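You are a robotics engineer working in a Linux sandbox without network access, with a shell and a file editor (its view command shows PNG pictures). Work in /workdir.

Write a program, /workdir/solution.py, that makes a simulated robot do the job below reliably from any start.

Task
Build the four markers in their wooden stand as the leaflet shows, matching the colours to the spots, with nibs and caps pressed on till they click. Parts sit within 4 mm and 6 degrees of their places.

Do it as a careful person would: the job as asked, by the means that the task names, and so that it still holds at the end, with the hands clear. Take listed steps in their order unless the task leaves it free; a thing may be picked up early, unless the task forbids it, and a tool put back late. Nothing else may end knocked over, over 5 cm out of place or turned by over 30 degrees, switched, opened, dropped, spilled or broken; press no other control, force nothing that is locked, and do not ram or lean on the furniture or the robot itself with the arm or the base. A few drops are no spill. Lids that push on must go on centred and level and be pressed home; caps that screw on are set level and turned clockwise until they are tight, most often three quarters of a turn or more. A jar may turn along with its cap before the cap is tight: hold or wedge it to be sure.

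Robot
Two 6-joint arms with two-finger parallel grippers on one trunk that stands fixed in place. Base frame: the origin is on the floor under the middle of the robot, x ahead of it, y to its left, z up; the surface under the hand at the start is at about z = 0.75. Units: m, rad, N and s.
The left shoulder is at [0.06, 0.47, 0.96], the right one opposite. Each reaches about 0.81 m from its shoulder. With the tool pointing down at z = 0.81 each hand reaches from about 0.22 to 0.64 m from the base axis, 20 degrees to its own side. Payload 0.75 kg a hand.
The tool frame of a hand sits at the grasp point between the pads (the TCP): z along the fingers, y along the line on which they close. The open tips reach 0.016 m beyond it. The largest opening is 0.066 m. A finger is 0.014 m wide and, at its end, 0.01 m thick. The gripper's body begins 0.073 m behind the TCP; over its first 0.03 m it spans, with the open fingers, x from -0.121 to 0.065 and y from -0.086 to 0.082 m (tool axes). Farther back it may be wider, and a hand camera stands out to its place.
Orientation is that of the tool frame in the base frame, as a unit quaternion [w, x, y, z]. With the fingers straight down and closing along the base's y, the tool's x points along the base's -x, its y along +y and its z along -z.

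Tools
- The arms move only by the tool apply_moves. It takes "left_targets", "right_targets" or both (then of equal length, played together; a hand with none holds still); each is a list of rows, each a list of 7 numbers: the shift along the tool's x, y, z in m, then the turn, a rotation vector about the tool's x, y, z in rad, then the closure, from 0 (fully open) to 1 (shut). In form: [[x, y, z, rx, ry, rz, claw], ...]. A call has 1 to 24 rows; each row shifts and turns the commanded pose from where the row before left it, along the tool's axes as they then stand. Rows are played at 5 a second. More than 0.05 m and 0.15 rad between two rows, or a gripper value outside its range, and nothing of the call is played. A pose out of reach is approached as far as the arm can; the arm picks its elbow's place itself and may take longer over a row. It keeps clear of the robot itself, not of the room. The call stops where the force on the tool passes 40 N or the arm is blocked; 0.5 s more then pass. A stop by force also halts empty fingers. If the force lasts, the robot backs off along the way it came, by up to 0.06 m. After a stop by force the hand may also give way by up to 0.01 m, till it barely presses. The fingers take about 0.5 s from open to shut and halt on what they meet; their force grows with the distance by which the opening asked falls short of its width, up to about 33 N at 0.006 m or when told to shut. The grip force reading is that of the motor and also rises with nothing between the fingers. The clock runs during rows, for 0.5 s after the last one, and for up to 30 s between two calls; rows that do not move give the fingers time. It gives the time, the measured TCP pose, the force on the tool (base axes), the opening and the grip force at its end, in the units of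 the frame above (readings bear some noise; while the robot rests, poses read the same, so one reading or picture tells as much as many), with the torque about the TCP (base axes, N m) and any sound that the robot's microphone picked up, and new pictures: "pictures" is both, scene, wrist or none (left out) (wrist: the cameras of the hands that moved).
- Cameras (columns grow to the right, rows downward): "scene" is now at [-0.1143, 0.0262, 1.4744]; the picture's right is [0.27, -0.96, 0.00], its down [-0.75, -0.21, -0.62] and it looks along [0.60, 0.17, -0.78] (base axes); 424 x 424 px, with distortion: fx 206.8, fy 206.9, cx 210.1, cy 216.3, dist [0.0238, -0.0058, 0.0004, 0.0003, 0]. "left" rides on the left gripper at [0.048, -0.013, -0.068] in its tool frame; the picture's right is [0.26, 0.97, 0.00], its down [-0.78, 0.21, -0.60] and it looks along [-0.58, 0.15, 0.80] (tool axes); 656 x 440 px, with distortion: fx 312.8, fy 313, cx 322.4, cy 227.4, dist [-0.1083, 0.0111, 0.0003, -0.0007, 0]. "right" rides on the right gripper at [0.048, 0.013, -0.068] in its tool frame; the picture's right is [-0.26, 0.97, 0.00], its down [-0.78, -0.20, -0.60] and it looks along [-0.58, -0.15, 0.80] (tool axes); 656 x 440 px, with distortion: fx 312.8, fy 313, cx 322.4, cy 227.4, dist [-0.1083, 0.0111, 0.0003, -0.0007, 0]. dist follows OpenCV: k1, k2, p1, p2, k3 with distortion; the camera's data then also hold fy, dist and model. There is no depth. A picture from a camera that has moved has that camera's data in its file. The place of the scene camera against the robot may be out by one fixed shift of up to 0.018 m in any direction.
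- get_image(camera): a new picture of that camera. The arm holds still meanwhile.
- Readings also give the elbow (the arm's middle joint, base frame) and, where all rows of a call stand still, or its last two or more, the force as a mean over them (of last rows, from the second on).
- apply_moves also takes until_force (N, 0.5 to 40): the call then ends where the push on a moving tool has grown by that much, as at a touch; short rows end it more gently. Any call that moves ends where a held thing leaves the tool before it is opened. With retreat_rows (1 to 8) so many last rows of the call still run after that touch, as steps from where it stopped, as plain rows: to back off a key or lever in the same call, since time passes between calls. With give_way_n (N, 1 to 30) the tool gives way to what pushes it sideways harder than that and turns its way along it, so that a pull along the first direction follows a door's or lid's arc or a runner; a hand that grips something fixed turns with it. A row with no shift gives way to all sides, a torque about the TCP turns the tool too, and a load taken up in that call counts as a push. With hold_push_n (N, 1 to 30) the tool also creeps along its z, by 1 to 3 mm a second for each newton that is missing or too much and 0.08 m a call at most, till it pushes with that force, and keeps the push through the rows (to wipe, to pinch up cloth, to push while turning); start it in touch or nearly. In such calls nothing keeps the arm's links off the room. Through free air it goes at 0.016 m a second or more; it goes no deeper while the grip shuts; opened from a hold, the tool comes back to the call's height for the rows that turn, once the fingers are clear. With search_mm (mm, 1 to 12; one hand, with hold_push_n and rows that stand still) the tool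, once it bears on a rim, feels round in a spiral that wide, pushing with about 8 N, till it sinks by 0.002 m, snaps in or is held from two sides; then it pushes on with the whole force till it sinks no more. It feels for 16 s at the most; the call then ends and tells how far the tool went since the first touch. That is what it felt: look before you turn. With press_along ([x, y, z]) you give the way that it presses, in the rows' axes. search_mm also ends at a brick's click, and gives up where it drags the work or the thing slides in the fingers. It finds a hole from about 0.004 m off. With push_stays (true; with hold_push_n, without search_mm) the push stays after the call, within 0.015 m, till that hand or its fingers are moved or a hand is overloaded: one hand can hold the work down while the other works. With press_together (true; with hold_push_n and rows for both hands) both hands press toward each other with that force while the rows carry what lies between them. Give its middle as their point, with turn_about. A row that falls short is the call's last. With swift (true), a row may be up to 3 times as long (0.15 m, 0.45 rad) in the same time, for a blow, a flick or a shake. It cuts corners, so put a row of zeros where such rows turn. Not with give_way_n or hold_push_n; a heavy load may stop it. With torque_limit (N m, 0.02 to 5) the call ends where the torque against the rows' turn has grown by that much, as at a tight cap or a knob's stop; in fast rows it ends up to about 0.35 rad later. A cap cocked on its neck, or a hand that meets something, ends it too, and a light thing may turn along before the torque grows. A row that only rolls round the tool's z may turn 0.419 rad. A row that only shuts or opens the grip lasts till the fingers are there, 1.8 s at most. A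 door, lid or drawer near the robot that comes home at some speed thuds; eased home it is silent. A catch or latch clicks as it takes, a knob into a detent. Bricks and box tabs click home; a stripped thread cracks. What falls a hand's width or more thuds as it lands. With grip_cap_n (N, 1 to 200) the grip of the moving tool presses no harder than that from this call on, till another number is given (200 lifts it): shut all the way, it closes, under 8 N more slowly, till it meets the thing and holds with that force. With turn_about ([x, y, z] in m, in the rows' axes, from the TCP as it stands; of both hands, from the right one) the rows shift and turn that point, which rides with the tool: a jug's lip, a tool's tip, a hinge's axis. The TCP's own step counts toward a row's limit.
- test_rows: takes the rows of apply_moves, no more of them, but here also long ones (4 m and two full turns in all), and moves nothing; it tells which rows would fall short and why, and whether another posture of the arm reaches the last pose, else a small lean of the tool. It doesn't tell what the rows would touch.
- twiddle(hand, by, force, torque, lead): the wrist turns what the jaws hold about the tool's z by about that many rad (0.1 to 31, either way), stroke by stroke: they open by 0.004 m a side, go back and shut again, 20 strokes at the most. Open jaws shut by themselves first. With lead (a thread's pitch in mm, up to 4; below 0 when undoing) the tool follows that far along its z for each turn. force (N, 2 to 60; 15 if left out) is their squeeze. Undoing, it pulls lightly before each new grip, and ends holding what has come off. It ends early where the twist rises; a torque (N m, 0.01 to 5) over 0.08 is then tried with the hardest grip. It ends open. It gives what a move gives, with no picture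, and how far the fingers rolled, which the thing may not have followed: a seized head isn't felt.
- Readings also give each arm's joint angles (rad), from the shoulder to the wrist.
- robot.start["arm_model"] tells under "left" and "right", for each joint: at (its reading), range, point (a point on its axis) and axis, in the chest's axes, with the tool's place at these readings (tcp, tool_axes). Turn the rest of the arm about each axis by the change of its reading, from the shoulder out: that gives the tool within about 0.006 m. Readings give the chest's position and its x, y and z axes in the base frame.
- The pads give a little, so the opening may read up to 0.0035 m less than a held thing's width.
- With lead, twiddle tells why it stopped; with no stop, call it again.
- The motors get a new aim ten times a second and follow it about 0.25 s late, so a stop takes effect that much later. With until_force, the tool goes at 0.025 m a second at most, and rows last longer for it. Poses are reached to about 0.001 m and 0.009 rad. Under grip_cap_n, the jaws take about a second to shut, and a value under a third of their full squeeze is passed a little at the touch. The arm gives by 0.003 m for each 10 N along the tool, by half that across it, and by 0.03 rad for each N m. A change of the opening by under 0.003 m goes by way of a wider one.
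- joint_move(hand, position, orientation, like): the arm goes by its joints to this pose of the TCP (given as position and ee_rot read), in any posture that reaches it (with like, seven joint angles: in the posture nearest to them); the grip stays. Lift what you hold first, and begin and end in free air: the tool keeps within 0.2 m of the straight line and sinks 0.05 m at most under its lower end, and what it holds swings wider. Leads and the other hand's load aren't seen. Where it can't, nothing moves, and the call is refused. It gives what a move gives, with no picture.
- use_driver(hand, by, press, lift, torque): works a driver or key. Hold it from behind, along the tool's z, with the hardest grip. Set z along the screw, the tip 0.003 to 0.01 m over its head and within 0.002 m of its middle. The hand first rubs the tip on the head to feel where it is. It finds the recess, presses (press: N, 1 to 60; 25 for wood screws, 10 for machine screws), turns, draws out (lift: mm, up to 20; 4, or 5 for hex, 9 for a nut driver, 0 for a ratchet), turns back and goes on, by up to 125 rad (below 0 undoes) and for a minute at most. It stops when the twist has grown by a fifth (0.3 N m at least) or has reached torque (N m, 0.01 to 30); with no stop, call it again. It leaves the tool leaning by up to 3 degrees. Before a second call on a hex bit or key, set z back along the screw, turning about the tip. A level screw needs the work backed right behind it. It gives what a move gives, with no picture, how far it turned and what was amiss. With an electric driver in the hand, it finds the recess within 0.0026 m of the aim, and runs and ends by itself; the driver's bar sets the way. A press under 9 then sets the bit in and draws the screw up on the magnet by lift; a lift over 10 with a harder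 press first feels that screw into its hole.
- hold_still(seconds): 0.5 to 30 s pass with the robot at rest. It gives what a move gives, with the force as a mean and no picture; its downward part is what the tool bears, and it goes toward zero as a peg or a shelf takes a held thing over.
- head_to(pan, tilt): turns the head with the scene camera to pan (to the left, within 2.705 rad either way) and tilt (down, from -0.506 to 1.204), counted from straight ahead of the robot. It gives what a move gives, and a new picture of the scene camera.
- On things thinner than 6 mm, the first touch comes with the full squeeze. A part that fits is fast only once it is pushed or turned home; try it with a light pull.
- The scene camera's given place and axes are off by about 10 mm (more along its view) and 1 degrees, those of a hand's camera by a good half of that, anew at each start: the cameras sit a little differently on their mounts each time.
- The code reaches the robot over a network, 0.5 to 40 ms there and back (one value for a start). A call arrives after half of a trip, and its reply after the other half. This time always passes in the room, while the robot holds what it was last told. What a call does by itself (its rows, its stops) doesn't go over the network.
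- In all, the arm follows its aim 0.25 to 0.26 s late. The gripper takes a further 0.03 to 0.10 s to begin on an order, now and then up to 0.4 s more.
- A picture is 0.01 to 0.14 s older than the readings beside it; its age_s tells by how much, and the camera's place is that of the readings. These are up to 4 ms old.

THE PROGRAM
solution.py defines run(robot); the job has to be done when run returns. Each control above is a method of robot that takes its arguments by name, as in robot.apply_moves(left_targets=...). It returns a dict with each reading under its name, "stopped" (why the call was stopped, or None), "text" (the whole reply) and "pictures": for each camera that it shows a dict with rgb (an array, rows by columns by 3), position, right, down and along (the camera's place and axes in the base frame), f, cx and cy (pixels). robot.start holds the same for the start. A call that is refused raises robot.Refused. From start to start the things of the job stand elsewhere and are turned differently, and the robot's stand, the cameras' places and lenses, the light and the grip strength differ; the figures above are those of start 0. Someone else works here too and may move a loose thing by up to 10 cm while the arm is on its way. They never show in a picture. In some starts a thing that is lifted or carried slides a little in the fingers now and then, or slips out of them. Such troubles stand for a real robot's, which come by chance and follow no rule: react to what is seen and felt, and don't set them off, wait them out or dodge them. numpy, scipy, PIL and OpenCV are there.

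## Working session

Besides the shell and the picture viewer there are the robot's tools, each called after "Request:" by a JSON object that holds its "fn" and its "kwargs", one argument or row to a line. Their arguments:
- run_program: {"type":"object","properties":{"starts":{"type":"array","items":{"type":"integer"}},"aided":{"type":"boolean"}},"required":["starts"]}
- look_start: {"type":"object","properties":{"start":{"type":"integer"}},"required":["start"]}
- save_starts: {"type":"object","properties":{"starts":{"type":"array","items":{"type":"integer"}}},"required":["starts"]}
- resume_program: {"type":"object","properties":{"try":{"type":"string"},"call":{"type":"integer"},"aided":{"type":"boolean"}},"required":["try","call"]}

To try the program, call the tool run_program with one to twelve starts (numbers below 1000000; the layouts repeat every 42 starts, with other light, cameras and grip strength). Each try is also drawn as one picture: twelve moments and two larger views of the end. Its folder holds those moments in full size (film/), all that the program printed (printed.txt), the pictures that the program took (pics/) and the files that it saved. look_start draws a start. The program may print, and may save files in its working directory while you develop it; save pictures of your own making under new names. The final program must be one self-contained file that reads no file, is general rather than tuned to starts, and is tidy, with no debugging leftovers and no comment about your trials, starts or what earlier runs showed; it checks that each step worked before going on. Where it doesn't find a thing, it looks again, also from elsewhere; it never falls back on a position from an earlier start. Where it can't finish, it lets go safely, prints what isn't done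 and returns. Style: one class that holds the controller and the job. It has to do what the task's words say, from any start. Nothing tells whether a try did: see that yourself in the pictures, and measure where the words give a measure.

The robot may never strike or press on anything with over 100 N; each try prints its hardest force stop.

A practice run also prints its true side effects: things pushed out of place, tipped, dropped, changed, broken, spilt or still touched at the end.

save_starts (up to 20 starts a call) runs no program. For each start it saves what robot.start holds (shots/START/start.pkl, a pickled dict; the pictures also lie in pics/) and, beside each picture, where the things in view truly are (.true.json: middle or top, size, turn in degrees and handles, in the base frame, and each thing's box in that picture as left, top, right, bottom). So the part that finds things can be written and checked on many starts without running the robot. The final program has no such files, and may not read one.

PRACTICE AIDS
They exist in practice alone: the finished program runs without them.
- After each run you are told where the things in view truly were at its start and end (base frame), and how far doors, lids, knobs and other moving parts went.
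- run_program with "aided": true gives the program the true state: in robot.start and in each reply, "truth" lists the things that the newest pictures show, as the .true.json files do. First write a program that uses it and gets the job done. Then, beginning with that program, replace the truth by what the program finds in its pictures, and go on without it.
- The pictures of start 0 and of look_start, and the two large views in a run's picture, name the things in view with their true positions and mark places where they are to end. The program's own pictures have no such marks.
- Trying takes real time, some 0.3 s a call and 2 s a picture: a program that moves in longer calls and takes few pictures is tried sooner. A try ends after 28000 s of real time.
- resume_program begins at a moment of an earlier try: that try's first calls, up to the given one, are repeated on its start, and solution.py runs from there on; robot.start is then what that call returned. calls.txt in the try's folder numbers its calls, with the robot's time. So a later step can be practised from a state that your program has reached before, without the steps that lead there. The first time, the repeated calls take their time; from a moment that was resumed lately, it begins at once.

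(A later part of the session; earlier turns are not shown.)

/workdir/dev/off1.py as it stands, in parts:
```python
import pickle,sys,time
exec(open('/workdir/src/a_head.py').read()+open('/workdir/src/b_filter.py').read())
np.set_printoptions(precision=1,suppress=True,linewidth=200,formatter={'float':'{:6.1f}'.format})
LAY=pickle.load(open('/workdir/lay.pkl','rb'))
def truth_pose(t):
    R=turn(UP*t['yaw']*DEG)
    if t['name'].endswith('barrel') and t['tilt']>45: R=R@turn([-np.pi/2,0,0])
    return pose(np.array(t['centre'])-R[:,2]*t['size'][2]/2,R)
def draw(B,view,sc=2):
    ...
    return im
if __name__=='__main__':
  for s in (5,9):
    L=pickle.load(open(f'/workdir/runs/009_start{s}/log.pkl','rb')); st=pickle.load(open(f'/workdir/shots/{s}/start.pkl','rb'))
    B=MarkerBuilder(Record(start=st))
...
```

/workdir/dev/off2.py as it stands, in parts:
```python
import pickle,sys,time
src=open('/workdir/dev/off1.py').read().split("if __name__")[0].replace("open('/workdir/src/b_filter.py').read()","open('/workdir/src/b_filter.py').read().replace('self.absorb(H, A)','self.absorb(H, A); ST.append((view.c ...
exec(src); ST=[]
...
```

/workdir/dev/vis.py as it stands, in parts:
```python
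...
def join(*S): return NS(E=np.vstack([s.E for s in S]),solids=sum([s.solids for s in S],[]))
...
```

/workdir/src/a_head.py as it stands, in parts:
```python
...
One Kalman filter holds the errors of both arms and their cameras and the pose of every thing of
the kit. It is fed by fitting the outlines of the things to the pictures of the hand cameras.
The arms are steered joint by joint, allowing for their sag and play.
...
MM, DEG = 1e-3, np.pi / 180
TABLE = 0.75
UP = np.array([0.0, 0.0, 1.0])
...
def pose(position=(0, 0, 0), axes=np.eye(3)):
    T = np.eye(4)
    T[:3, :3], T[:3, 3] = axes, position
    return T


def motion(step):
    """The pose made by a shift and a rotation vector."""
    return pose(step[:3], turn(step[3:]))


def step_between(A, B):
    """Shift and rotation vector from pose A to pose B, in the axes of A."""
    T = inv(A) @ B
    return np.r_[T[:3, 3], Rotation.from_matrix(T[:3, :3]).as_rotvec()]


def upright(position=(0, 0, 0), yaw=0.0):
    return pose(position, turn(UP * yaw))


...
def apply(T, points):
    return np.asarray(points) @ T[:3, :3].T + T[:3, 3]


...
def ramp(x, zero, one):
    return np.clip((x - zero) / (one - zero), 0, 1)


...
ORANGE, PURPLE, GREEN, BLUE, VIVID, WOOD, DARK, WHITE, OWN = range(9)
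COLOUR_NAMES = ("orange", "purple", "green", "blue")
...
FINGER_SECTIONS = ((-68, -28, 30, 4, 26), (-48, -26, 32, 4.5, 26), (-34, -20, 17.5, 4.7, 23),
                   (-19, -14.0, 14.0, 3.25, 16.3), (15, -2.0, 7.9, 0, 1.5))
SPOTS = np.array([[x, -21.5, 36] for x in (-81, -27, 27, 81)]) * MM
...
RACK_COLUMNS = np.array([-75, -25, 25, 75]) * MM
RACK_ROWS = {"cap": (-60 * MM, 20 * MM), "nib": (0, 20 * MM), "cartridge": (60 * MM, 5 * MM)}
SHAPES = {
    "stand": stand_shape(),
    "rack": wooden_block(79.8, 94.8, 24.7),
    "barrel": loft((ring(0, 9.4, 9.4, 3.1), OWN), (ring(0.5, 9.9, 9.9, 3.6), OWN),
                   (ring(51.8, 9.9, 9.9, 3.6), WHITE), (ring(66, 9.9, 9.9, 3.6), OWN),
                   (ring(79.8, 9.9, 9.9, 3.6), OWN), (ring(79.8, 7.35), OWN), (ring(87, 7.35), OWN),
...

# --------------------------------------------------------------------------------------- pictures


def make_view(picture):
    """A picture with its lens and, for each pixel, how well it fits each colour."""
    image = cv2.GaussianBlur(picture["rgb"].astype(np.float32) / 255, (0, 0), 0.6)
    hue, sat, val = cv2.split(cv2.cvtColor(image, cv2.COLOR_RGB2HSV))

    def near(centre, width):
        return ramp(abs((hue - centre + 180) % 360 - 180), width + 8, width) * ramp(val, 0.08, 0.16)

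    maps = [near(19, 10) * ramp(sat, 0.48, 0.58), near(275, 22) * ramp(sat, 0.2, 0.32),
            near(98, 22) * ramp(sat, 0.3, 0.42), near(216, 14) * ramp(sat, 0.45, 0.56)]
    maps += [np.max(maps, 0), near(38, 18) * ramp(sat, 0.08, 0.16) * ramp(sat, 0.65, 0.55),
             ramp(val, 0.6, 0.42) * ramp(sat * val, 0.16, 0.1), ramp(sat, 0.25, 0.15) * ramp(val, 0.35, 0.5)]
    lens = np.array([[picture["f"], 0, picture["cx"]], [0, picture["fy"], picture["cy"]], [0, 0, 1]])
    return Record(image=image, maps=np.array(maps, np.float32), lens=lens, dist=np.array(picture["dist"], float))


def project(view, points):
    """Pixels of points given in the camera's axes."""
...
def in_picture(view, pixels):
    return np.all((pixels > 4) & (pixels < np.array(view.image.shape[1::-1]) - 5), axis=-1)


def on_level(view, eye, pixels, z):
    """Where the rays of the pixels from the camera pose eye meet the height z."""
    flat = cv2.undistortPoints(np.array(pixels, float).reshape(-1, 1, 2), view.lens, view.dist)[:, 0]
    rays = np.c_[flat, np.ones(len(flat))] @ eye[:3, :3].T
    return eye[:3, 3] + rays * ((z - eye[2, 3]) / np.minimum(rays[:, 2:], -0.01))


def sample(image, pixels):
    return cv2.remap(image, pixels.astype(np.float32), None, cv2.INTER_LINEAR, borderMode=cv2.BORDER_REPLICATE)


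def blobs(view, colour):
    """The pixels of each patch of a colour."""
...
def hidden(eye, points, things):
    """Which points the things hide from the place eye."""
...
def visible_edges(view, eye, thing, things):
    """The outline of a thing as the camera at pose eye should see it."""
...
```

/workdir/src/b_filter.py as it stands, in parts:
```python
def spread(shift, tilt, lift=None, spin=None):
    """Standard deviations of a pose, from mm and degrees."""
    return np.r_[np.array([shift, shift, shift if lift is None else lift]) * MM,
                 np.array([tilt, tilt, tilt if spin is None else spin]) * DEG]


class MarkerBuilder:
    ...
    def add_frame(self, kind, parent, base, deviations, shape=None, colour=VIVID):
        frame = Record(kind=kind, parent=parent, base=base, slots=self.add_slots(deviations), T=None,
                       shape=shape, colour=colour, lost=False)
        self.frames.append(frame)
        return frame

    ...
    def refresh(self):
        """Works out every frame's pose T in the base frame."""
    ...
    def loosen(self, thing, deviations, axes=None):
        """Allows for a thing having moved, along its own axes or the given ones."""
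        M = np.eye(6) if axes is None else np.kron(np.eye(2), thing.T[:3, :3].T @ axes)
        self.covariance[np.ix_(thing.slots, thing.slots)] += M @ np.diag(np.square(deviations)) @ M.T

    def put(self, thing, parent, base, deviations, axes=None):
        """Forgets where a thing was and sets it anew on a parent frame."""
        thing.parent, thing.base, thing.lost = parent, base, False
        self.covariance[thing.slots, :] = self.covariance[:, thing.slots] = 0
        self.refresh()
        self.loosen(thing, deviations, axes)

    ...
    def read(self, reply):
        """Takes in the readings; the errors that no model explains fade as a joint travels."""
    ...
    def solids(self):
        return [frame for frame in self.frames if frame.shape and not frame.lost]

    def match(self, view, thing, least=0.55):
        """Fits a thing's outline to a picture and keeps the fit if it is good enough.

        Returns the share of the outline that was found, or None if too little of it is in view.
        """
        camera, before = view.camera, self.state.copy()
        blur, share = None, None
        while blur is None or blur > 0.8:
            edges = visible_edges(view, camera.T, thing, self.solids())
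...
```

View /tmp/m.png

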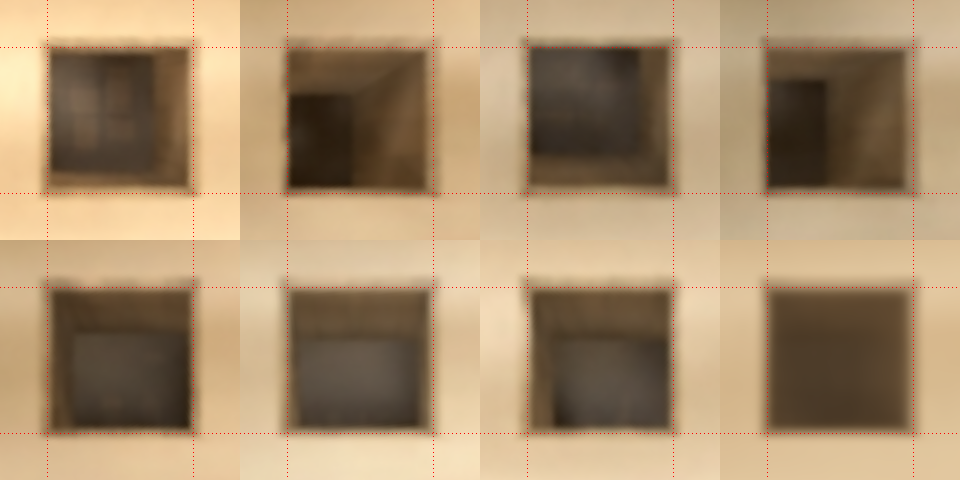

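```bash
cd /workdir/src && python - <<'E'
s=open('a_head.py').read()
s=s.replace('''# --------------------------------------------------------------------------------------- pictures
''','''LENGTH = {"barrel": 88 * MM, "cartridge": 94 * MM, "nib": 54 * MM, "cap": 38 * MM}
RADIUS = {"barrel": 10 * MM, "cartridge": 5 * MM, "nib": 10 * MM, "cap": 10 * MM}
COLOUR_BAND = {"barrel": 52 * MM, "cartridge": 94 * MM, "nib": 36 * MM, "cap": 38 * MM}


def probes(kind):
    """Points of a thing with the colour that they should show (weight > 0) or should not."""
    if kind == "stand":
        rows = [(*spot, VIVID, 4) for spot in SPOTS]
        rows += [(x * MM, y * MM, 36 * MM, WOOD, 1) for x in (-102, -54, 0, 54, 102) for y in (-25, 0, 25)]
        rows += [(x * MM, y * MM, 0, WOOD, -1) for x, y in product((-130, 0, 130), (-60, 0, 60)) if x or y]
    elif kind == "rack":
        rows = [(RACK_ROWS[part][0], y, z * MM, colour, 3) for y in RACK_COLUMNS for part, z, colour in
                (("cap", 48, VIVID), ("nib", 42, DARK), ("cartridge", 65, VIVID))]
        rows += [(x * MM, y * MM, 25 * MM, WOOD, 1) for x in (-70, -30, 30) for y in (-50, 0, 50)]
    else:
        band, wide = COLOUR_BAND[kind], RADIUS[kind] + 7 * MM
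        rows = [(0, 0, z, OWN, 2) for z in np.linspace(0.12, 0.88, 5) * band]
        rows += [(x, 0, z, OWN, -1) for x in (-wide, wide) for z in (0.2 * band, 0.8 * band)]
        rows += {"barrel": [(0, 0, 59 * MM, WHITE, 2), (0, 0, 75 * MM, OWN, 2)],
                 "nib": [(0, 0, 48 * MM, WHITE, 2)]}.get(kind, [])
    return np.array(rows)


def gripper_balls(side, opening):
    """Balls (x, y, z, radius) in the tool's frame that cover the hand."""
    sections, balls = np.array(FINGER_SECTIONS, float), []
    for z in (11, 5, -2, -10, -19, -30, -42, -55):
        back, front, inner, outer = (np.interp(z, sections[:, 0], sections[:, k]) for k in range(1, 5))
        radius = max(5, (outer - inner) / 2)
        balls += [(x, sign * (opening / MM / 2 + inner + radius), z, radius)
                  for x in (back + radius, (back + front) / 2, front - radius) for sign in (1, -1)]
    camera_y = -14 if side == "left" else 14
    balls += [(52, camera_y, -76, 16), (32, camera_y, -84, 10)]
    balls += [(x, y, -93, 20) for x in (-8, 8) for y in range(-66, 67, 22)]
    balls += [(x, 0, z, 28) for x in (-45, -70, -95) for z in (-101, -135)]
    balls += [(0, 0, z, 36) for z in (-130, -165, -200)]
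    return np.array(balls) * MM


# --------------------------------------------------------------------------------------- pictures
''')
open('a_head.py','w').write(s)
E
cat > c_see.py <<'E'
    def picture(self, arm):
        view = make_view(self.robot.get_image(camera=arm.side)["pictures"][arm.side])
        view.camera = arm.camera
        return view

    def unsettle(self, thing, shift, angle):
        """Allows for a slide over the table, or between the pads, by mm and degrees."""
        if thing.parent in self.arms:
            self.loosen(thing, np.array([shift * MM, 0, shift * MM, 0, angle * DEG, 0]), thing.parent.T[:3, :3])
        elif thing.parent is None:
            self.loosen(thing, spread(shift, 0, 0, angle), np.eye(3))
        else:
            self.loosen(thing, spread(shift / 10, angle / 3, shift, 0))

    def follow(self, view, thing):
        """Like match, but tries again with more leeway; False if the thing is not there."""
        share = self.match(view, thing)
        if share is None or share >= GOOD_FIT:
            return share and True
        if thing is not self.rack:
            covariance = self.covariance.copy()
            self.unsettle(thing, 8, 8)
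            if self.match(view, thing, share + 0.2) or 0 >= max(GOOD_FIT, share + 0.2):
                return True
            self.covariance = covariance
        return False if share < 0.3 else None

    def look(self, arm):
        """Takes a picture and corrects all that it shows. Each thing's seen tells the outcome."""
        view = self.picture(arm)
        if self.stand and self.follow(view, self.stand) is False:
            self.find(view, self.stand)
        if self.rack:
            self.follow(view, self.rack)
        for part in self.parts:
            part.seen = None if part.lost else self.follow(view, part)
        return view

    def colour_at(self, view, points, colours):
        """How well the places show the colours; not a number where they cannot be seen."""
        local = apply(inv(view.camera.T), points)
        pixels = project(view, local)
        shown = in_picture(view, pixels) & (local[..., 2] > 0)
        shown[shown] = ~hidden(view.camera.T[:3, 3], points[shown], view.camera.parent.fingers)
        columns, rows = np.moveaxis(np.where(shown[..., None], pixels + 0.5, 0).astype(int), -1, 0)
        return np.where(shown, view.maps[colours, rows, columns], np.nan)

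    def block_guesses(self, view, marks):
        """Poses of a block that put two of its marks on two coloured patches."""
        patches = [on_level(view, view.camera.T, patch, TABLE + marks[0, 2])
                   for colour in range(4) for patch in blobs(view, colour)]
        centres = [patch.mean(0) for patch in patches if np.ptp(patch, axis=0).max() < 0.06]
        for (a, b), (m, n) in product(permutations(centres, 2), zip(marks, marks[1:])):
            if abs(norm(b - a) / norm(n - m) - 1) < 0.13:
                T = upright(yaw=np.arctan2(*(b - a)[1::-1]) - np.arctan2(*(n - m)[1::-1]))
                yield pose((a + b) / 2 - apply(T, (m + n) / 2), T[:3, :3])

    def part_guesses(self, view, part):
        """Poses of a part, lying or standing, on each patch of its colour."""
        middle = COLOUR_BAND[part.kind] / 2
        for patch in blobs(view, part.colour):
            centre = on_level(view, view.camera.T, patch, TABLE + RADIUS[part.kind] + 8 * MM).mean(0)
            for yaw in np.arange(36) * 10 * DEG:
                yield upright(centre, yaw) @ motion([0, 0, 0, np.pi / 2, 0, 0]) @ pose(-middle * UP)
            centre = on_level(view, view.camera.T, patch, TABLE + middle).mean(0)
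            yield pose(centre - middle * UP)

    def find(self, view, thing):
        """Searches a whole picture for a thing. It stays as it was if it is not found."""
        if thing.kind == "stand":
            guesses = self.block_guesses(view, SPOTS)
        elif thing.kind == "rack":
            guesses = self.block_guesses(view, np.array([[RACK_ROWS["cap"][0], y, 45 * MM] for y in RACK_COLUMNS]))
        else:
            guesses = self.part_guesses(view, thing)
        guesses = np.array([T for T in guesses if norm(T[:2, 3]) < 0.9]).reshape(-1, 4, 4)
        marks = probes(thing.kind)
        colours = np.where(marks[:, 3] == OWN, thing.colour, marks[:, 3]).astype(int)
        points = marks[:, :3] @ guesses[:, :3, :3].transpose(0, 2, 1) + guesses[:, None, :3, 3]
        scores = np.nansum((2 * self.colour_at(view, points, colours) - 1) * marks[:, 4], 1) / abs(marks[:, 4]).sum()
        kept = thing.parent, thing.base, thing.lost, self.covariance.copy()
        for k in np.argsort(-scores)[:5]:
            if scores[k] < 0.4:
                break
            lying = guesses[k][2, 2] < 0.5
            self.put(thing, None, guesses[k], spread(6, 1.5, 8, 8) if lying else spread(7, 0.05, 0.2, 4), np.eye(3))
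            if (self.match(view, thing, SURE_FIT) or 0) >= SURE_FIT:
                return True
        thing.parent, thing.base, thing.lost, self.covariance = kept
        self.refresh()
        return False

    def read_colours(self, view, places):
        """Which of the four colours each of four places shows, or None if that is not clear."""
        fits = np.array([self.colour_at(view, places, colour) for colour in range(4)])
        order = max(permutations(range(4)), key=lambda order: np.nansum(fits[order, range(4)]))
        return order if np.sum(fits[order, range(4)] > 0.4) >= 3 else None

E
sed -i 's/def match(self, view, thing, least=0.55)/def match(self, view, thing, least=GOOD_FIT)/; s/^def spread/GOOD_FIT, SURE_FIT = 0.5, 0.62\n\n\ndef spread/' b_filter.py
cat > /workdir/dev/off4.py <<'E'
src=open('/workdir/dev/off1.py').read().split("if __name__")[0].replace("b_filter.py').read()","b_filter.py').read()+open('/workdir/src/c_see.py').read()")
exec(src)
for s in range(0,44):
    st=pickle.load(open(f'/workdir/shots/{s}/start.pkl','rb')); B=MarkerBuilder(Record(start=st)); arm=B.arms[0]; out=[]; t0=time.time()
    for a in B.arms[::-1]:
        v=make_view(st['pictures'][a.side]); v.camera=a.camera; out+=['%2d'%(99*B.match(v,f)) for f in a.fingers]
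    T={t['name']:truth_pose(t) for t in LAY[s]}
    for kind,c in [('stand',VIVID),('rack',VIVID)]+[('barrel',k) for k in range(4)]:
        f=B.add_frame(kind,None,pose(),np.zeros(6),SHAPES[kind],c); f.lost=True; B.refresh()
        P=T['marker stand'] if kind=='stand' else pose(np.r_[np.median([truth_pose(t)[:2,3] for t in LAY[s] if t['name'].endswith('nib')],0),.75]) if kind=='rack' else T[COLOUR_NAMES[c]+' marker barrel']
        ok=B.find(v,f); d=step_between(P,f.T)
        vis=np.isfinite(B.colour_at(v,apply(P,probes(kind)[:,:3]),0)).mean()
        out.append('%s v%2d %s'%(kind[0],vis*99,'%3.0f/%3.0f q%2d'%(norm(d[:3])*1000,np.degrees(np.arccos(P[:3,2]@f.T[:3,2]) if kind=='barrel' else d[5]),99*B.match(v,f,2)) if ok else '     -     '))
    print('%2d'%s,' '.join(out),'%.1fs'%(time.time()-t0))
E
cd ../dev && python off4.py
```

```text
 0 83 86 88 82 s v77  11/  3 q83 r v70      -      b v99  23/  2 q64 b v99  28/  2 q76 b v99  20/  2 q77 b v90      -      1.7s
 1 86 87 88 87 s v47  10/  1 q88 r v 0      -      b v99  12/  0 q80 b v99  15/  1 q73 b v99  14/  1 q83 b v99      -      1.5s
 2 86 72 86 86 s v69   7/ -3 q86 r v75      -      b v99      -      b v90 556/ 77 q62 b v99  26/  4 q77 b v81      -      1.9s
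 3 88 88 89 80 s v44   9/ -4 q88 r v 0      -      b v53  23/  4 q81 b v99  29/  5 q85 b v53  23/  5 q82 b v81  26/  4 q62 1.2s
 4 86 86 87 84 s v99  19/  3 q84 r v94  31/  4 q69 b v99      -      b v99  17/  3 q77 b v99  11/  4 q67 b v99      -      1.5s
 5 89 87 85 84 s v88   7/ -2 q88 r v42      -      b v99  13/  1 q82 b v99  10/  1 q77 b v99   9/  0 q80 b v99      -      1.4s
 6 84 88 89 88 s v55      -      r v14      -      b v99      -      b v 0      -      b v99  11/  3 q78 b v63      -      1.6s
 7 89 86 88 88 s v66   6/  1 q86 r v18      -      b v99   6/  1 q78 b v99   9/  1 q68 b v99   8/  1 q85 b v99      -      1.4s
 8 88 86 89 84 s v36      -      r v 0      -      b v72  55/175 q83 b v99  12/  4 q76 b v53      -      b v99      -      1.7s
 9 88 87 89 86 s v95  10/ -3 q87 r v75      -      b v99  20/  3 q78 b v99  22/  4 q83 b v99  14/  4 q80 b v99  18/  3 q63 1.1s
10 87 85 88 85 s v66   7/ -4 q88 r v 9      -      b v99  13/  4 q83 b v99  21/  6 q81 b v99  10/  4 q82 b v99      -      1.4s
11 87 86 88 88 s v66  13/ -4 q87 r v42      -      b v99  14/  4 q78 b v99  19/  5 q78 b v99   8/  4 q75 b v99      -      1.5s
12 88 87 88 84 s v66  12/  3 q73 r v18      -      b v99      -      b v99  19/  1 q70 b v99  10/  2 q78 b v99      -      2.0s
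13 88 87 88 85 s v73   3/  2 q87 r v80  10/  2 q76 b v99   6/  1 q74 b v99   8/  1 q76 b v99   3/  2 q78 b v99 585/ 53 q62 1.4s
14 88 79 86 82 s v73  15/ -4 q82 r v47      -      b v99      -      b v81      -      b v99  12/  5 q71 b v45      -      1.9s
15 89 86 87 87 s v22      -      r v14      -      b v99   9/  2 q64 b v99   9/  2 q78 b v99   9/  1 q69 b v99      -      1.3s
16 88 83 85 78 s v62   6/  0 q87 r v 0      -      b v99   6/  0 q79 b v99   5/  1 q79 b v81   6/  1 q80 b v99      -      1.5s
17 88 87 84 84 s v73   5/  5 q83 r v75  25/  5 q71 b v99      -      b v99      -      b v99  11/  4 q78 b v99      -      1.6s
18 89 86 88 88 s v25      -      r v 0      -      b v81  48/173 q65 b v99   9/  5 q72 b v63      -      b v99      -      1.8s
19 87 85 87 87 s v55  12/ -3 q86 r v18      -      b v99  25/  3 q73 b v99      -      b v99  22/  2 q82 b v99      -      1.6s
20 88 87 86 89 s v80   9/  1 q81 r v94  14/  1 q63 b v90 528/ 73 q78 b v72  14/  2 q75 b v99   8/  1 q77 b v53      -      1.4s
21 88 87 88 86 s v69      -      r v42      -      b v99      -      b v99  24/  4 q78 b v99  22/  4 q77 b v99      -      1.6s
22 87 86 88 84 s v88  10/  0 q83 r v28      -      b v99      -      b v81  13/  0 q81 b v99  11/  0 q78 b v99      -      1.6s
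23 88 87 87 87 s v88  13/ -2 q85 r v42      -      b v99      -      b v99  23/  5 q80 b v99  15/  3 q80 b v99      -      1.9s
24 89 85 80 83 s v99   3/  4 q87 r v56  23/  4 q73 b v53      -      b v45  15/  5 q79 b v99   6/  3 q78 b v36      -      1.5s
25 89 88 87 87 s v69  31/  2 q88 r v28      -      b v99  36/  1 q81 b v99  40/  1 q80 b v99  35/  2 q81 b v99  40/  2 q63 1.2s
26 84 88 88 86 s v69  12/ -3 q84 r v 0      -      b v99      -      b v 0      -      b v99      -      b v53      -      1.9s
27 89 85 88 85 s v99   7/  1 q86 r v70  13/  1 q67 b v36      -      b v63   8/  7 q78 b v81   9/  1 q69 b v45      -      1.4s
28 86 82 85 81 s v91   9/ -2 q86 r v37      -      b v81 464/ 58 q67 b v90  21/  3 q64 b v99  15/  2 q81 b v81      -      1.5s
29 88 86 85 88 s v62   4/ -0 q77 r v14      -      b v99      -      b v99   8/  1 q74 b v99   6/  1 q80 b v99      -      1.7s
30 83 88 89 82 s v99   5/ -3 q87 r v28      -      b v99  21/  5 q80 b v99  25/  3 q84 b v99  19/  4 q79 b v99      -      1.4s
31 87 82 88 86 s v58  11/ -3 q88 r v14      -      b v99   5/  3 q75 b v99   9/  3 q80 b v99   4/  3 q79 b v99      -      1.4s
32 87 87 80 88 s v99   5/ -1 q87 r v66   8/ -1 q74 b v99  12/  2 q74 b v99   8/  2 q69 b v99   2/  1 q80 b v81      -      1.3s
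33 89 86 86 80 s v55   8/  3 q88 r v37      -      b v99      -      b v99  15/  3 q71 b v99  10/  3 q80 b v99      -      1.6s
34 88 88 89 84 s v77   5/ -0 q88 r v33      -      b v99   5/  1 q83 b v99   5/  1 q81 b v99   4/  0 q83 b v99      -      1.4s
35 89 88 82 84 s v55   3/ -1 q85 r v 9      -      b v99      -      b v99   7/  1 q76 b v99   4/  0 q74 b v99      -      1.7s
36 84 86 89 85 s v47      -      r v23      -      b v99  15/  5 q79 b v99  24/  6 q82 b v99  15/  4 q81 b v99      -      1.9s
37 89 85 85 88 s v91   8/ -3 q86 r v37      -      b v81      -      b v45      -      b v99   8/  3 q79 b v36      -      1.6s
38 88 85 89 88 s v95  35/-178 q63 r v51      -      b v99      -      b v 0      -      b v99      -      b v36      -      1.6s
39 88 88 42  6 s v95      -      r v42      -      b v81      -      b v 0      -      b v99      -      b v 0      -      1.8s
40 87 85 88 86 s v88   8/ -1 q77 r v99   9/ -1 q66 b v99  11/  2 q69 b v99      -      b v99  10/  2 q78 b v99      -      2.1s
41 86 88 82 81 s v36   7/ -1 q84 r v 0      -      b v18      -      b v53  66/177 q86 b v 9      -      b v36      -      1.5sTraceback (most recent call last):
  File "/workdir/dev/off4.py", line 7, in <module>
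    T={t['name']:truth_pose(t) for t in LAY[s]}
                                        ~~~^^^
KeyError: 42
```

```bash
cd /workdir/dev && python - <<'E'
import sys; sys.path.insert(0,'.')
import cv2,numpy as np,pickle
ims=[]
for s in (1,6,12,21,26,33,38,39,40):
    st=pickle.load(open(f'/workdir/shots/{s}/start.pkl','rb')); im=st['pictures']['left']['rgb'][:290,40:640].copy(); cv2.putText(im,str(s),(5,25),0,.8,(255,0,0),2); ims.append(cv2.resize(im,None,fx=.7,fy=.7,interpolation=cv2.INTER_AREA))
cv2.imwrite('/tmp/m.png',np.vstack([np.hstack(ims[k:k+3]) for k in(0,3,6)])[...,::-1])
E
```

```text
(no output)
```

View /tmp/m.png

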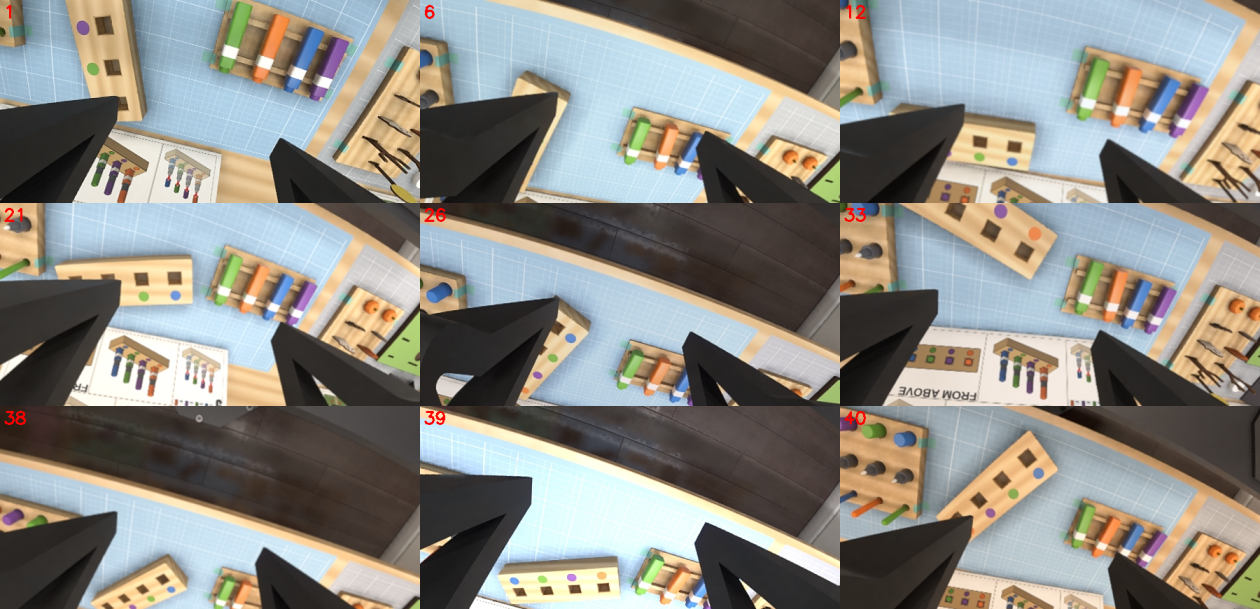

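```bash
cd /workdir/dev && cat > off5.py <<'E'
src=open('/workdir/dev/off1.py').read().split("if __name__")[0].replace("b_filter.py').read()","b_filter.py').read()+open('/workdir/src/c_see.py').read()")
exec(src)
from collections import defaultdict
D=defaultdict(list); Q=defaultdict(list); KEEP=[]
for s in range(42):
    st=pickle.load(open(f'/workdir/shots/{s}/start.pkl','rb')); B=MarkerBuilder(Record(start=st)); arm=B.arms[0]
    v=make_view(st['pictures']['left']); v.camera=arm.camera; [B.match(v,f) for f in arm.fingers]
    T=LAY[s]; m=np.median([truth_pose(t)[:3,3] for t in T if t['name'].endswith('nib')],0)
    rack=B.add_frame('rack',None,pose([m[0],m[1],.75]),spread(.5,.05,.1,.3),SHAPES['rack']); things=[rack]
    for t in T:
        k=t['name'].split()[-1]; c=t['name'].split()[0]; c=COLOUR_NAMES.index(c) if c in COLOUR_NAMES else DARK
        P=truth_pose(t); f=B.add_frame(k,None,P,spread(.5,.5),SHAPES[k],c)
        things.insert(0 if k=='stand' else len(things),f)
    B.refresh()
    for rep in range(2): r=[B.match(v,f) for f in things]
    if not r[0]or r[0]<.7: continue
    hsv=cv2.cvtColor(v.image,cv2.COLOR_RGB2HSV); KEEP.append((s,B,v,things,r))
    for f,q in zip(things,r):
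        if q is None: continue
        name=f.kind+' '+(COLOUR_NAMES[f.colour] if f.colour<4 else ''); Q[name].append(q)
        e=visible_edges(v,v.camera.T,f,B.solids())
        for c in set(e.colours):
            k=e.colours==c
            if c==VIVID:
                for j in range(4):
                    kk=k&(norm(e.points-SPOTS[j],axis=1)<.012)
                    if kk.any(): D['spot '+COLOUR_NAMES[j]].append(sample(hsv,(e.pixels[kk]-2*e.normals[kk])[None])[0])
            else: D[f.kind+' '+(COLOUR_NAMES+('viv','wood','dark','white'))[c]].append(sample(hsv,(e.pixels[k]-2*e.normals[k])[None])[0])
            if f.kind=='stand' and c==WOOD: D['outside'].append(sample(hsv,(e.pixels[k]+2*e.normals[k])[None])[0])
np.set_printoptions(formatter={'float':'{:6.2f}'.format})
for k in sorted(D):
    X=np.vstack(D[k]); p=np.percentile(X,[3,15,50,85,97],axis=0); print('%-16s'%k,'h',p[:,0].round().astype(int),'s',p[:,1],'v',p[:,2])
for k in sorted(Q): print('%-16s'%k,len(Q[k]),np.percentile(Q[k],[0,10,50,90]))
pickle.dump(KEEP[:0],open('/tmp/keep.pkl','wb'))
E
python off5.py
```

```text
barrel blue      h [ 35 214 217 239 298] s [  0.11   0.18   0.45   0.57   0.62] v [  0.24   0.31   0.60   0.81   0.88]
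barrel green     h [ 56  81  90  98 106] s [  0.27   0.39   0.48   0.54   0.58] v [  0.37   0.44   0.63   0.76   0.84]
barrel orange    h [20 22 24 27 30] s [  0.42   0.53   0.63   0.71   0.76] v [  0.43   0.52   0.82   0.96   0.99]
barrel purple    h [216 266 280 300 324] s [  0.20   0.28   0.37   0.43   0.47] v [  0.24   0.29   0.54   0.71   0.78]
barrel white     h [ 17  25  51 188 290] s [  0.00   0.01   0.08   0.28   0.41] v [  0.39   0.50   0.74   1.00   1.00]
cap green        h [ 20  79  85  92 218] s [  0.06   0.48   0.55   0.62   0.64] v [  0.17   0.38   0.52   0.70   0.75]
cap orange       h [21 22 23 24 25] s [  0.62   0.68   0.75   0.79   0.79] v [  0.59   0.68   0.80   0.96   0.99]
cap purple       h [279 290 298 315 328] s [  0.29   0.35   0.37   0.40   0.43] v [  0.32   0.37   0.49   0.62   0.66]
cartridge blue   h [213 214 217 223 243] s [  0.14   0.28   0.49   0.61   0.69] v [  0.21   0.31   0.46   0.59   0.68]
cartridge green  h [ 70  77  89  97 103] s [  0.47   0.51   0.56   0.62   0.65] v [  0.30   0.40   0.51   0.62   0.71]
cartridge orange h [19 21 22 23 24] s [  0.62   0.69   0.75   0.80   0.82] v [  0.39   0.55   0.68   0.80   0.90]
cartridge purple h [279 285 305 332 343] s [  0.32   0.35   0.38   0.41   0.44] v [  0.25   0.31   0.39   0.46   0.57]
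nib dark         h [ 15  23  33 204 283] s [  0.02   0.05   0.15   0.30   0.39] v [  0.24   0.30   0.35   0.45   0.76]
nib white        h [ 24  30  37  52 206] s [  0.02   0.05   0.13   0.21   0.25] v [  0.74   0.80   0.88   0.97   1.00]
outside          h [ 37 191 204 211 217] s [  0.05   0.10   0.17   0.24   0.31] v [  0.41   0.52   0.63   0.77   0.87]
rack wood        h [ 28  31  35  44 171] s [  0.14   0.23   0.32   0.39   0.45] v [  0.28   0.36   0.44   0.77   0.89]
spot blue        h [215 216 217 219 221] s [  0.30   0.40   0.46   0.52   0.56] v [  0.50   0.67   0.76   0.82   0.85]
spot green       h [75 81 86 92 97] s [  0.42   0.46   0.51   0.54   0.56] v [  0.47   0.63   0.70   0.77   0.88]
spot orange      h [21 22 24 26 35] s [  0.50   0.57   0.63   0.67   0.69] v [  0.62   0.87   0.92   0.98   0.99]
spot purple      h [269 279 287 302 314] s [  0.28   0.32   0.36   0.40   0.43] v [  0.43   0.56   0.64   0.69   0.84]
stand wood       h [29 33 37 43 53] s [  0.16   0.23   0.30   0.36   0.41] v [  0.37   0.48   0.86   0.97   0.99]
barrel blue      41 [  0.34   0.43   0.52   0.60]
barrel green     41 [  0.68   0.74   0.80   0.84]
barrel orange    41 [  0.61   0.64   0.73   0.82]
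barrel purple    39 [  0.44   0.65   0.78   0.83]
cap green        12 [  0.00   0.76   0.81   0.83]
cap orange       3 [  0.86   0.86   0.86   0.88]
cap purple       6 [  0.29   0.46   0.67   0.76]
cartridge blue   7 [  0.16   0.34   0.66   0.72]
cartridge green  20 [  0.53   0.82   0.85   0.88]
cartridge orange 19 [  0.69   0.77   0.87   0.89]
cartridge purple 4 [  0.21   0.32   0.59   0.71]
nib              61 [  0.01   0.66   0.74   0.79]
rack             40 [  0.41   0.68   0.77   0.82]
stand            41 [  0.74   0.78   0.87   0.90]
```

```bash
cd /workdir/dev && cat >> off5.py <<'E'
ims=[]
for s,B,v,things,r in KEEP:
    if s in(1,21,33,40,12,29):
        im=draw(B,v,3); b=[f for f in things if f.kind=='barrel']; c=project(v,apply(inv(v.camera.T),np.mean([apply(f.T,f.shape.middle) for f in b],0)))*3
        x,y=int(c[0]),max(170,int(c[1])); ims.append(im[y-170:y+170,x-210:x+210]); print(s,[round(q,2) for f,q in zip(things,r) if f.kind=='barrel' and q])
cv2.imwrite('/tmp/m.png',np.vstack([np.hstack(ims[:3]),np.hstack(ims[3:])])[...,::-1])
E
python off5.py | tail -6
```

```text
1 [np.float64(0.81), np.float64(0.74), np.float64(0.85), np.float64(0.58)]
12 [np.float64(0.69), np.float64(0.7), np.float64(0.78), np.float64(0.5)]
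21 [np.float64(0.73), np.float64(0.8), np.float64(0.8), np.float64(0.53)]
29 [np.float64(0.67), np.float64(0.75), np.float64(0.82), np.float64(0.46)]
33 [np.float64(0.76), np.float64(0.74), np.float64(0.8), np.float64(0.51)]
40 [np.float64(0.7), np.float64(0.49), np.float64(0.79), np.float64(0.35)]
```

View /tmp/m.png

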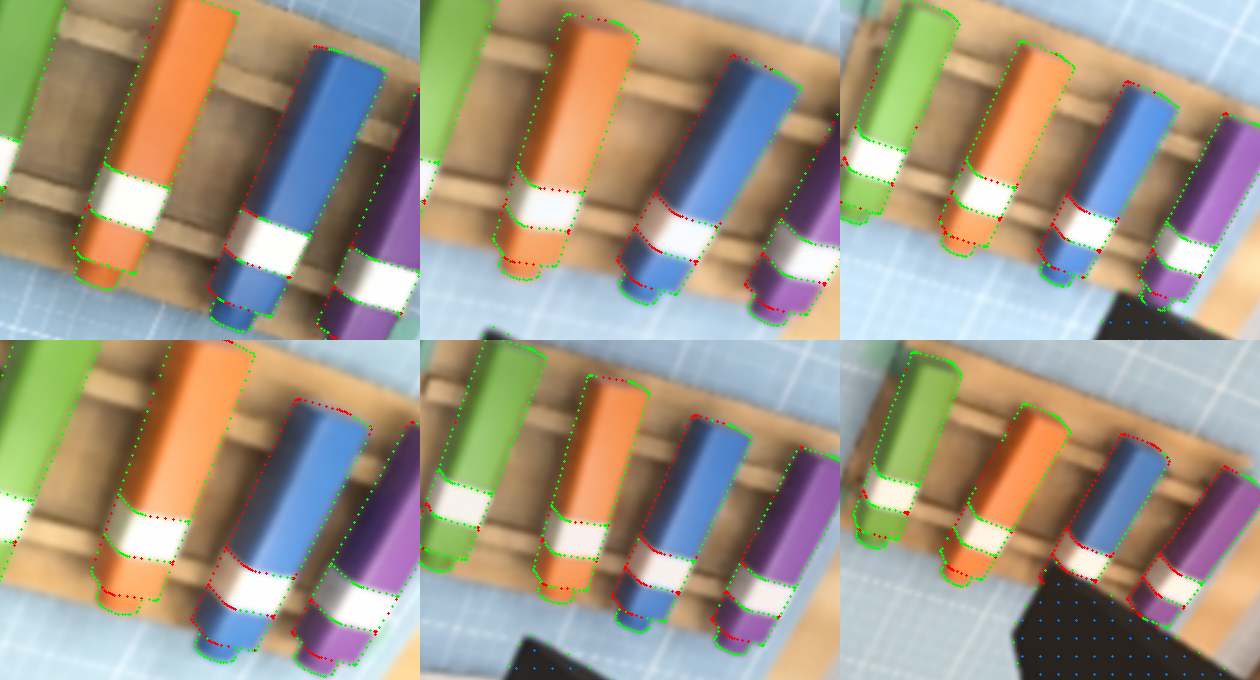

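```bash
cd /workdir/src && python - <<'E'
s=open('a_head.py').read()
a=s.index("    maps = [near(19, 10)"); b=s.index("    lens = np.array([[picture")
s=s[:a]+'''    # The mat is a paler blue than the blue parts, and bright light washes all colours out.
    bluish = (near(208, 16) > 0.5) & (sat > 0.08) & (val > 0.45)
    mat = np.median(sat[bluish]) if bluish.sum() > 8000 else 0.25
    rich = sat + 0.08 * ramp(val, 0.9, 1)
    shaded = 0.4 * near(270, 65) * ramp(val, 0.5, 0.4)
    maps = [near(20, 7 + 6 * ramp(val, 0.95, 1)) * ramp(rich, 0.46, 0.56),
            np.maximum(near(297, 36) * ramp(rich, 0.2, 0.3), shaded), near(96, 24) * ramp(rich, 0.3, 0.42),
            np.maximum(near(219, 14) * ramp(sat, mat + 0.08, mat + 0.18), shaded)]
    maps += [np.max(maps, 0), near(40, 20) * ramp(rich, 0.08, 0.16) * ramp(sat, 0.65, 0.55),
             ramp(val, 0.62, 0.45) * ramp(sat * val, 0.18, 0.11), ramp(sat, 0.35, 0.18) * ramp(val, 0.35, 0.5)]
'''+s[b:]
open('a_head.py','w').write(s)
s=open('c_see.py').read()
s=s.replace('''            centre = on_level(view, view.camera.T, patch, TABLE + RADIUS[part.kind] + 8 * MM).mean(0)
''','''            centre = on_level(view, view.camera.T, patch, TABLE + RADIUS[part.kind] + 8 * MM).mean(0)
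            if hidden(view.camera.T[:3, 3], centre[None], others)[0]:
                continue
''').replace('''        middle = COLOUR_BAND[part.kind] / 2
''','''        middle = COLOUR_BAND[part.kind] / 2
        others = [other for other in self.parts if other is not part and not other.lost
                  and other.colour == part.colour]
''')
a=s.index("        kept = thing.parent"); b=s.index("    def read_colours")
s=s[:a]+'''        kept = thing.parent, thing.base, thing.lost, self.covariance.copy()

        def attempt(k, least):
            lying = guesses[k][2, 2] < 0.5
            self.put(thing, None, guesses[k], spread(6, 1.5, 8, 8) if lying else spread(7, 0.05, 0.2, 4), np.eye(3))
            return self.match(view, thing, least) or 0

        shown = np.isfinite(fits).mean(1) > (0.6 if thing.kind == "stand" else 0.85)
        likely = [k for k in np.argsort(-scores) if scores[k] > 0.35 and shown[k]][:6]
        if likely and attempt(max(likely, key=lambda k: attempt(k, 2) + 0.3 * scores[k]), SURE_FIT) >= SURE_FIT:
            return True
        thing.parent, thing.base, thing.lost, self.covariance = kept
        self.refresh()
        return False

'''+s[b:]
s=s.replace('''        scores = np.nansum((2 * self.colour_at(view, points, colours) - 1) * marks[:, 4], 1) / abs(marks[:, 4]).sum()
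''','''        fits = self.colour_at(view, points, colours)
        scores = np.nansum((2 * fits - 1) * marks[:, 4], 1) / abs(marks[:, 4]).sum()
''')
s=s.replace("if self.match(view, thing, share + 0.2) or 0 >= max(GOOD_FIT, share + 0.2):","if (self.match(view, thing, SURE_FIT) or 0) >= SURE_FIT:")
open('c_see.py','w').write(s)
E
cd ../dev; sed -i 's/range(0,44)/range(42)/' off4.py; python off4.py | cut -c1-150 | sed 's/  */ /g'
```

```text
 0 84 86 88 82 s v77 11/ 3 q85 r v70 - b v99 20/ 2 q65 b v99 25/ 1 q77 b v99 18/ 2 q77 b v90 21/ 2 q74 3.1s
 1 86 87 88 87 s v47 60/ 2 q65 r v 0 - b v99 9/ 2 q80 b v99 14/ 1 q83 b v99 12/ 1 q83 b v99 14/ 1 q79 3.3s
 2 86 70 86 86 s v69 7/ -3 q87 r v75 - b v99 - b v90 558/ 75 q73 b v99 24/ 5 q78 b v81 - 3.2s
 3 89 88 89 80 s v44 - r v 0 - b v72 21/ 1 q83 b v99 24/ 2 q84 b v53 31/ 3 q82 b v99 29/ 3 q80 3.4sTraceback (most recent call last):
  File "/workdir/dev/off4.py", line 13, in <module>
    out.append('%s v%2d %s'%(kind[0],vis*99,'%3.0f/%3.0f q%2d'%(norm(d[:3])*1000,np.degrees(np.arccos(P[:3,2]@f.T[:3,2]) if kind=='barrel' else d[5]),99*B.match(v,f,2)) if ok else '     -     '))
                                                                                                                                                      ~~^~~~~~~~~~~~~~~
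TypeError: unsupported operand type(s) for *: 'int' and 'NoneType'
```

```bash
cd /workdir/src && sed -i 's/shown = np.isfinite(fits).mean(1) > (0.6 if thing.kind == "stand" else 0.85)/shown = np.isfinite(fits).mean(1) > 0.85/' c_see.py && cd ../dev && cat > off4.py <<'E'
src=open('/workdir/dev/off1.py').read().split("if __name__")[0].replace("b_filter.py').read()","b_filter.py').read()+open('/workdir/src/c_see.py').read()")
exec(src)
for s in range(42):
    st=pickle.load(open(f'/workdir/shots/{s}/start.pkl','rb')); B=MarkerBuilder(Record(start=st)); arm=B.arms[0]; out=[]; t0=time.time()
    v=make_view(st['pictures']['left']); v.camera=arm.camera; [B.match(v,f) for f in arm.fingers]
    T={t['name']:truth_pose(t) for t in LAY[s]}
    for kind,c in [('stand',VIVID),('rack',VIVID)]+[('barrel',k) for k in range(4)]:
        f=B.add_frame(kind,None,pose(),np.zeros(6),SHAPES[kind],c); f.lost=True; B.refresh()
        P=T['marker stand'] if kind=='stand' else pose(np.r_[np.median([truth_pose(t)[:2,3] for t in LAY[s] if t['name'].endswith('nib')],0),.75]) if kind=='rack' else T[COLOUR_NAMES[c]+' marker barrel']
        ok=B.find(v,f); d=step_between(P,f.T); m=probes(kind)
        vis=np.isfinite(B.colour_at(v,apply(P,m[:,:3]),0)).mean()
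        sc=np.nansum((2*B.colour_at(v,apply(f.T,m[:,:3]),np.where(m[:,3]==OWN,c,m[:,3]).astype(int))-1)*m[:,4])/abs(m[:,4]).sum()
        if ok: out.append('%s%s%2.0f,%2.0f'%(kind[0],'' if norm(d[:3])<.042 else '!!%d!'%(norm(d[:3])*1000),99*(B.match(v,f,2) or 0),sc*99))
        elif vis>.9: out.append(kind[0]+'-MISS%d'%c)
    print('%2d'%s,' '.join(out),end=' | ' if s%2==0 else '\n')
E
python off4.py
```

```text
 0 b66,99 b77,99 b77,98 b75,99 |  1 b80,99 b83,99 b83,99 b79,99
 2 b70,84 b!!530!73,61 b78,78 |  3 b84,94 b85,99 b82,82 b80,99
 4 s89,99 r70,86 b!!572! 0,37 b80,99 b71,87 b76,95 |  5 s89,94 b82,99 b84,99 b81,92 b78,99
 6 b-MISS0 b79,90 b75,94 |  7 b81,69 b84,72 b86,99 b75,99
 8 b83,82 b81,99 b78,99 |  9 s87,96 b78,99 b83,99 b80,74 b79,99
10 s!!46!65,48 b84,82 b83,60 b83,99 b82,73 | 11 b80,99 b80,99 b75,81 b77,99
12 b71,73 b81,80 b79,91 b77,99 | 13 b75,90 b81,99 b79,99 b77,99
14 s69,20 b-MISS0 b71,60 | 15 b63,99 b80,99 b69,99 b73,99
16 b81,99 b79,99 b81,82 b75,99 | 17 b-MISS0 b77,99 b80,99 b75,99
18 b76,66 b81,97 b76,99 | 19 b76,82 b!!54!80,55 b!!48!82,99 b!!52!78,68
20 r62,62 b!!445!63,77 b!!65!76,77 b!!42!80,99 b-MISS3 | 21 b79,93 b81,99 b78,97 b79,99
22 s89,86 b-MISS0 b81,88 b79,83 b78,99 | 23 s87,74 b77,88 b81,93 b81,99 b76,99
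24 s88,94 b85,72 b80,96 | 25 b!!51!81,99 b!!59!81,99 b!!51!81,97 b!!58!82,99
26 b-MISS0 b-MISS2 b75,54 | 27 s88,94 b73,76
28 s87,91 b-MISS1 b82,99 | 29 b77,86 b79,95 b81,99 b74,99
30 s87,94 b81,70 b85,55 b80,91 b78,99 | 31 b77,98 b81,99 b79,99 b79,95
32 s88,94 b77,78 b73,79 b79,99 | 33 b79,95 b81,99 b80,97 b77,99
34 b84,98 b83,81 b84,97 b78,99 | 35 b63,38 b78,99 b73,99 b74,99
36 b83,99 b83,89 b82,96 b82,99 | 37 s88,89 b76,40 b80,99
38 s85,81 b-MISS0 b74,55 | 39 s84,77 b77,84
40 r67,86 b70,71 b78,94 b79,99 b66,88 | 41 b81,66
```

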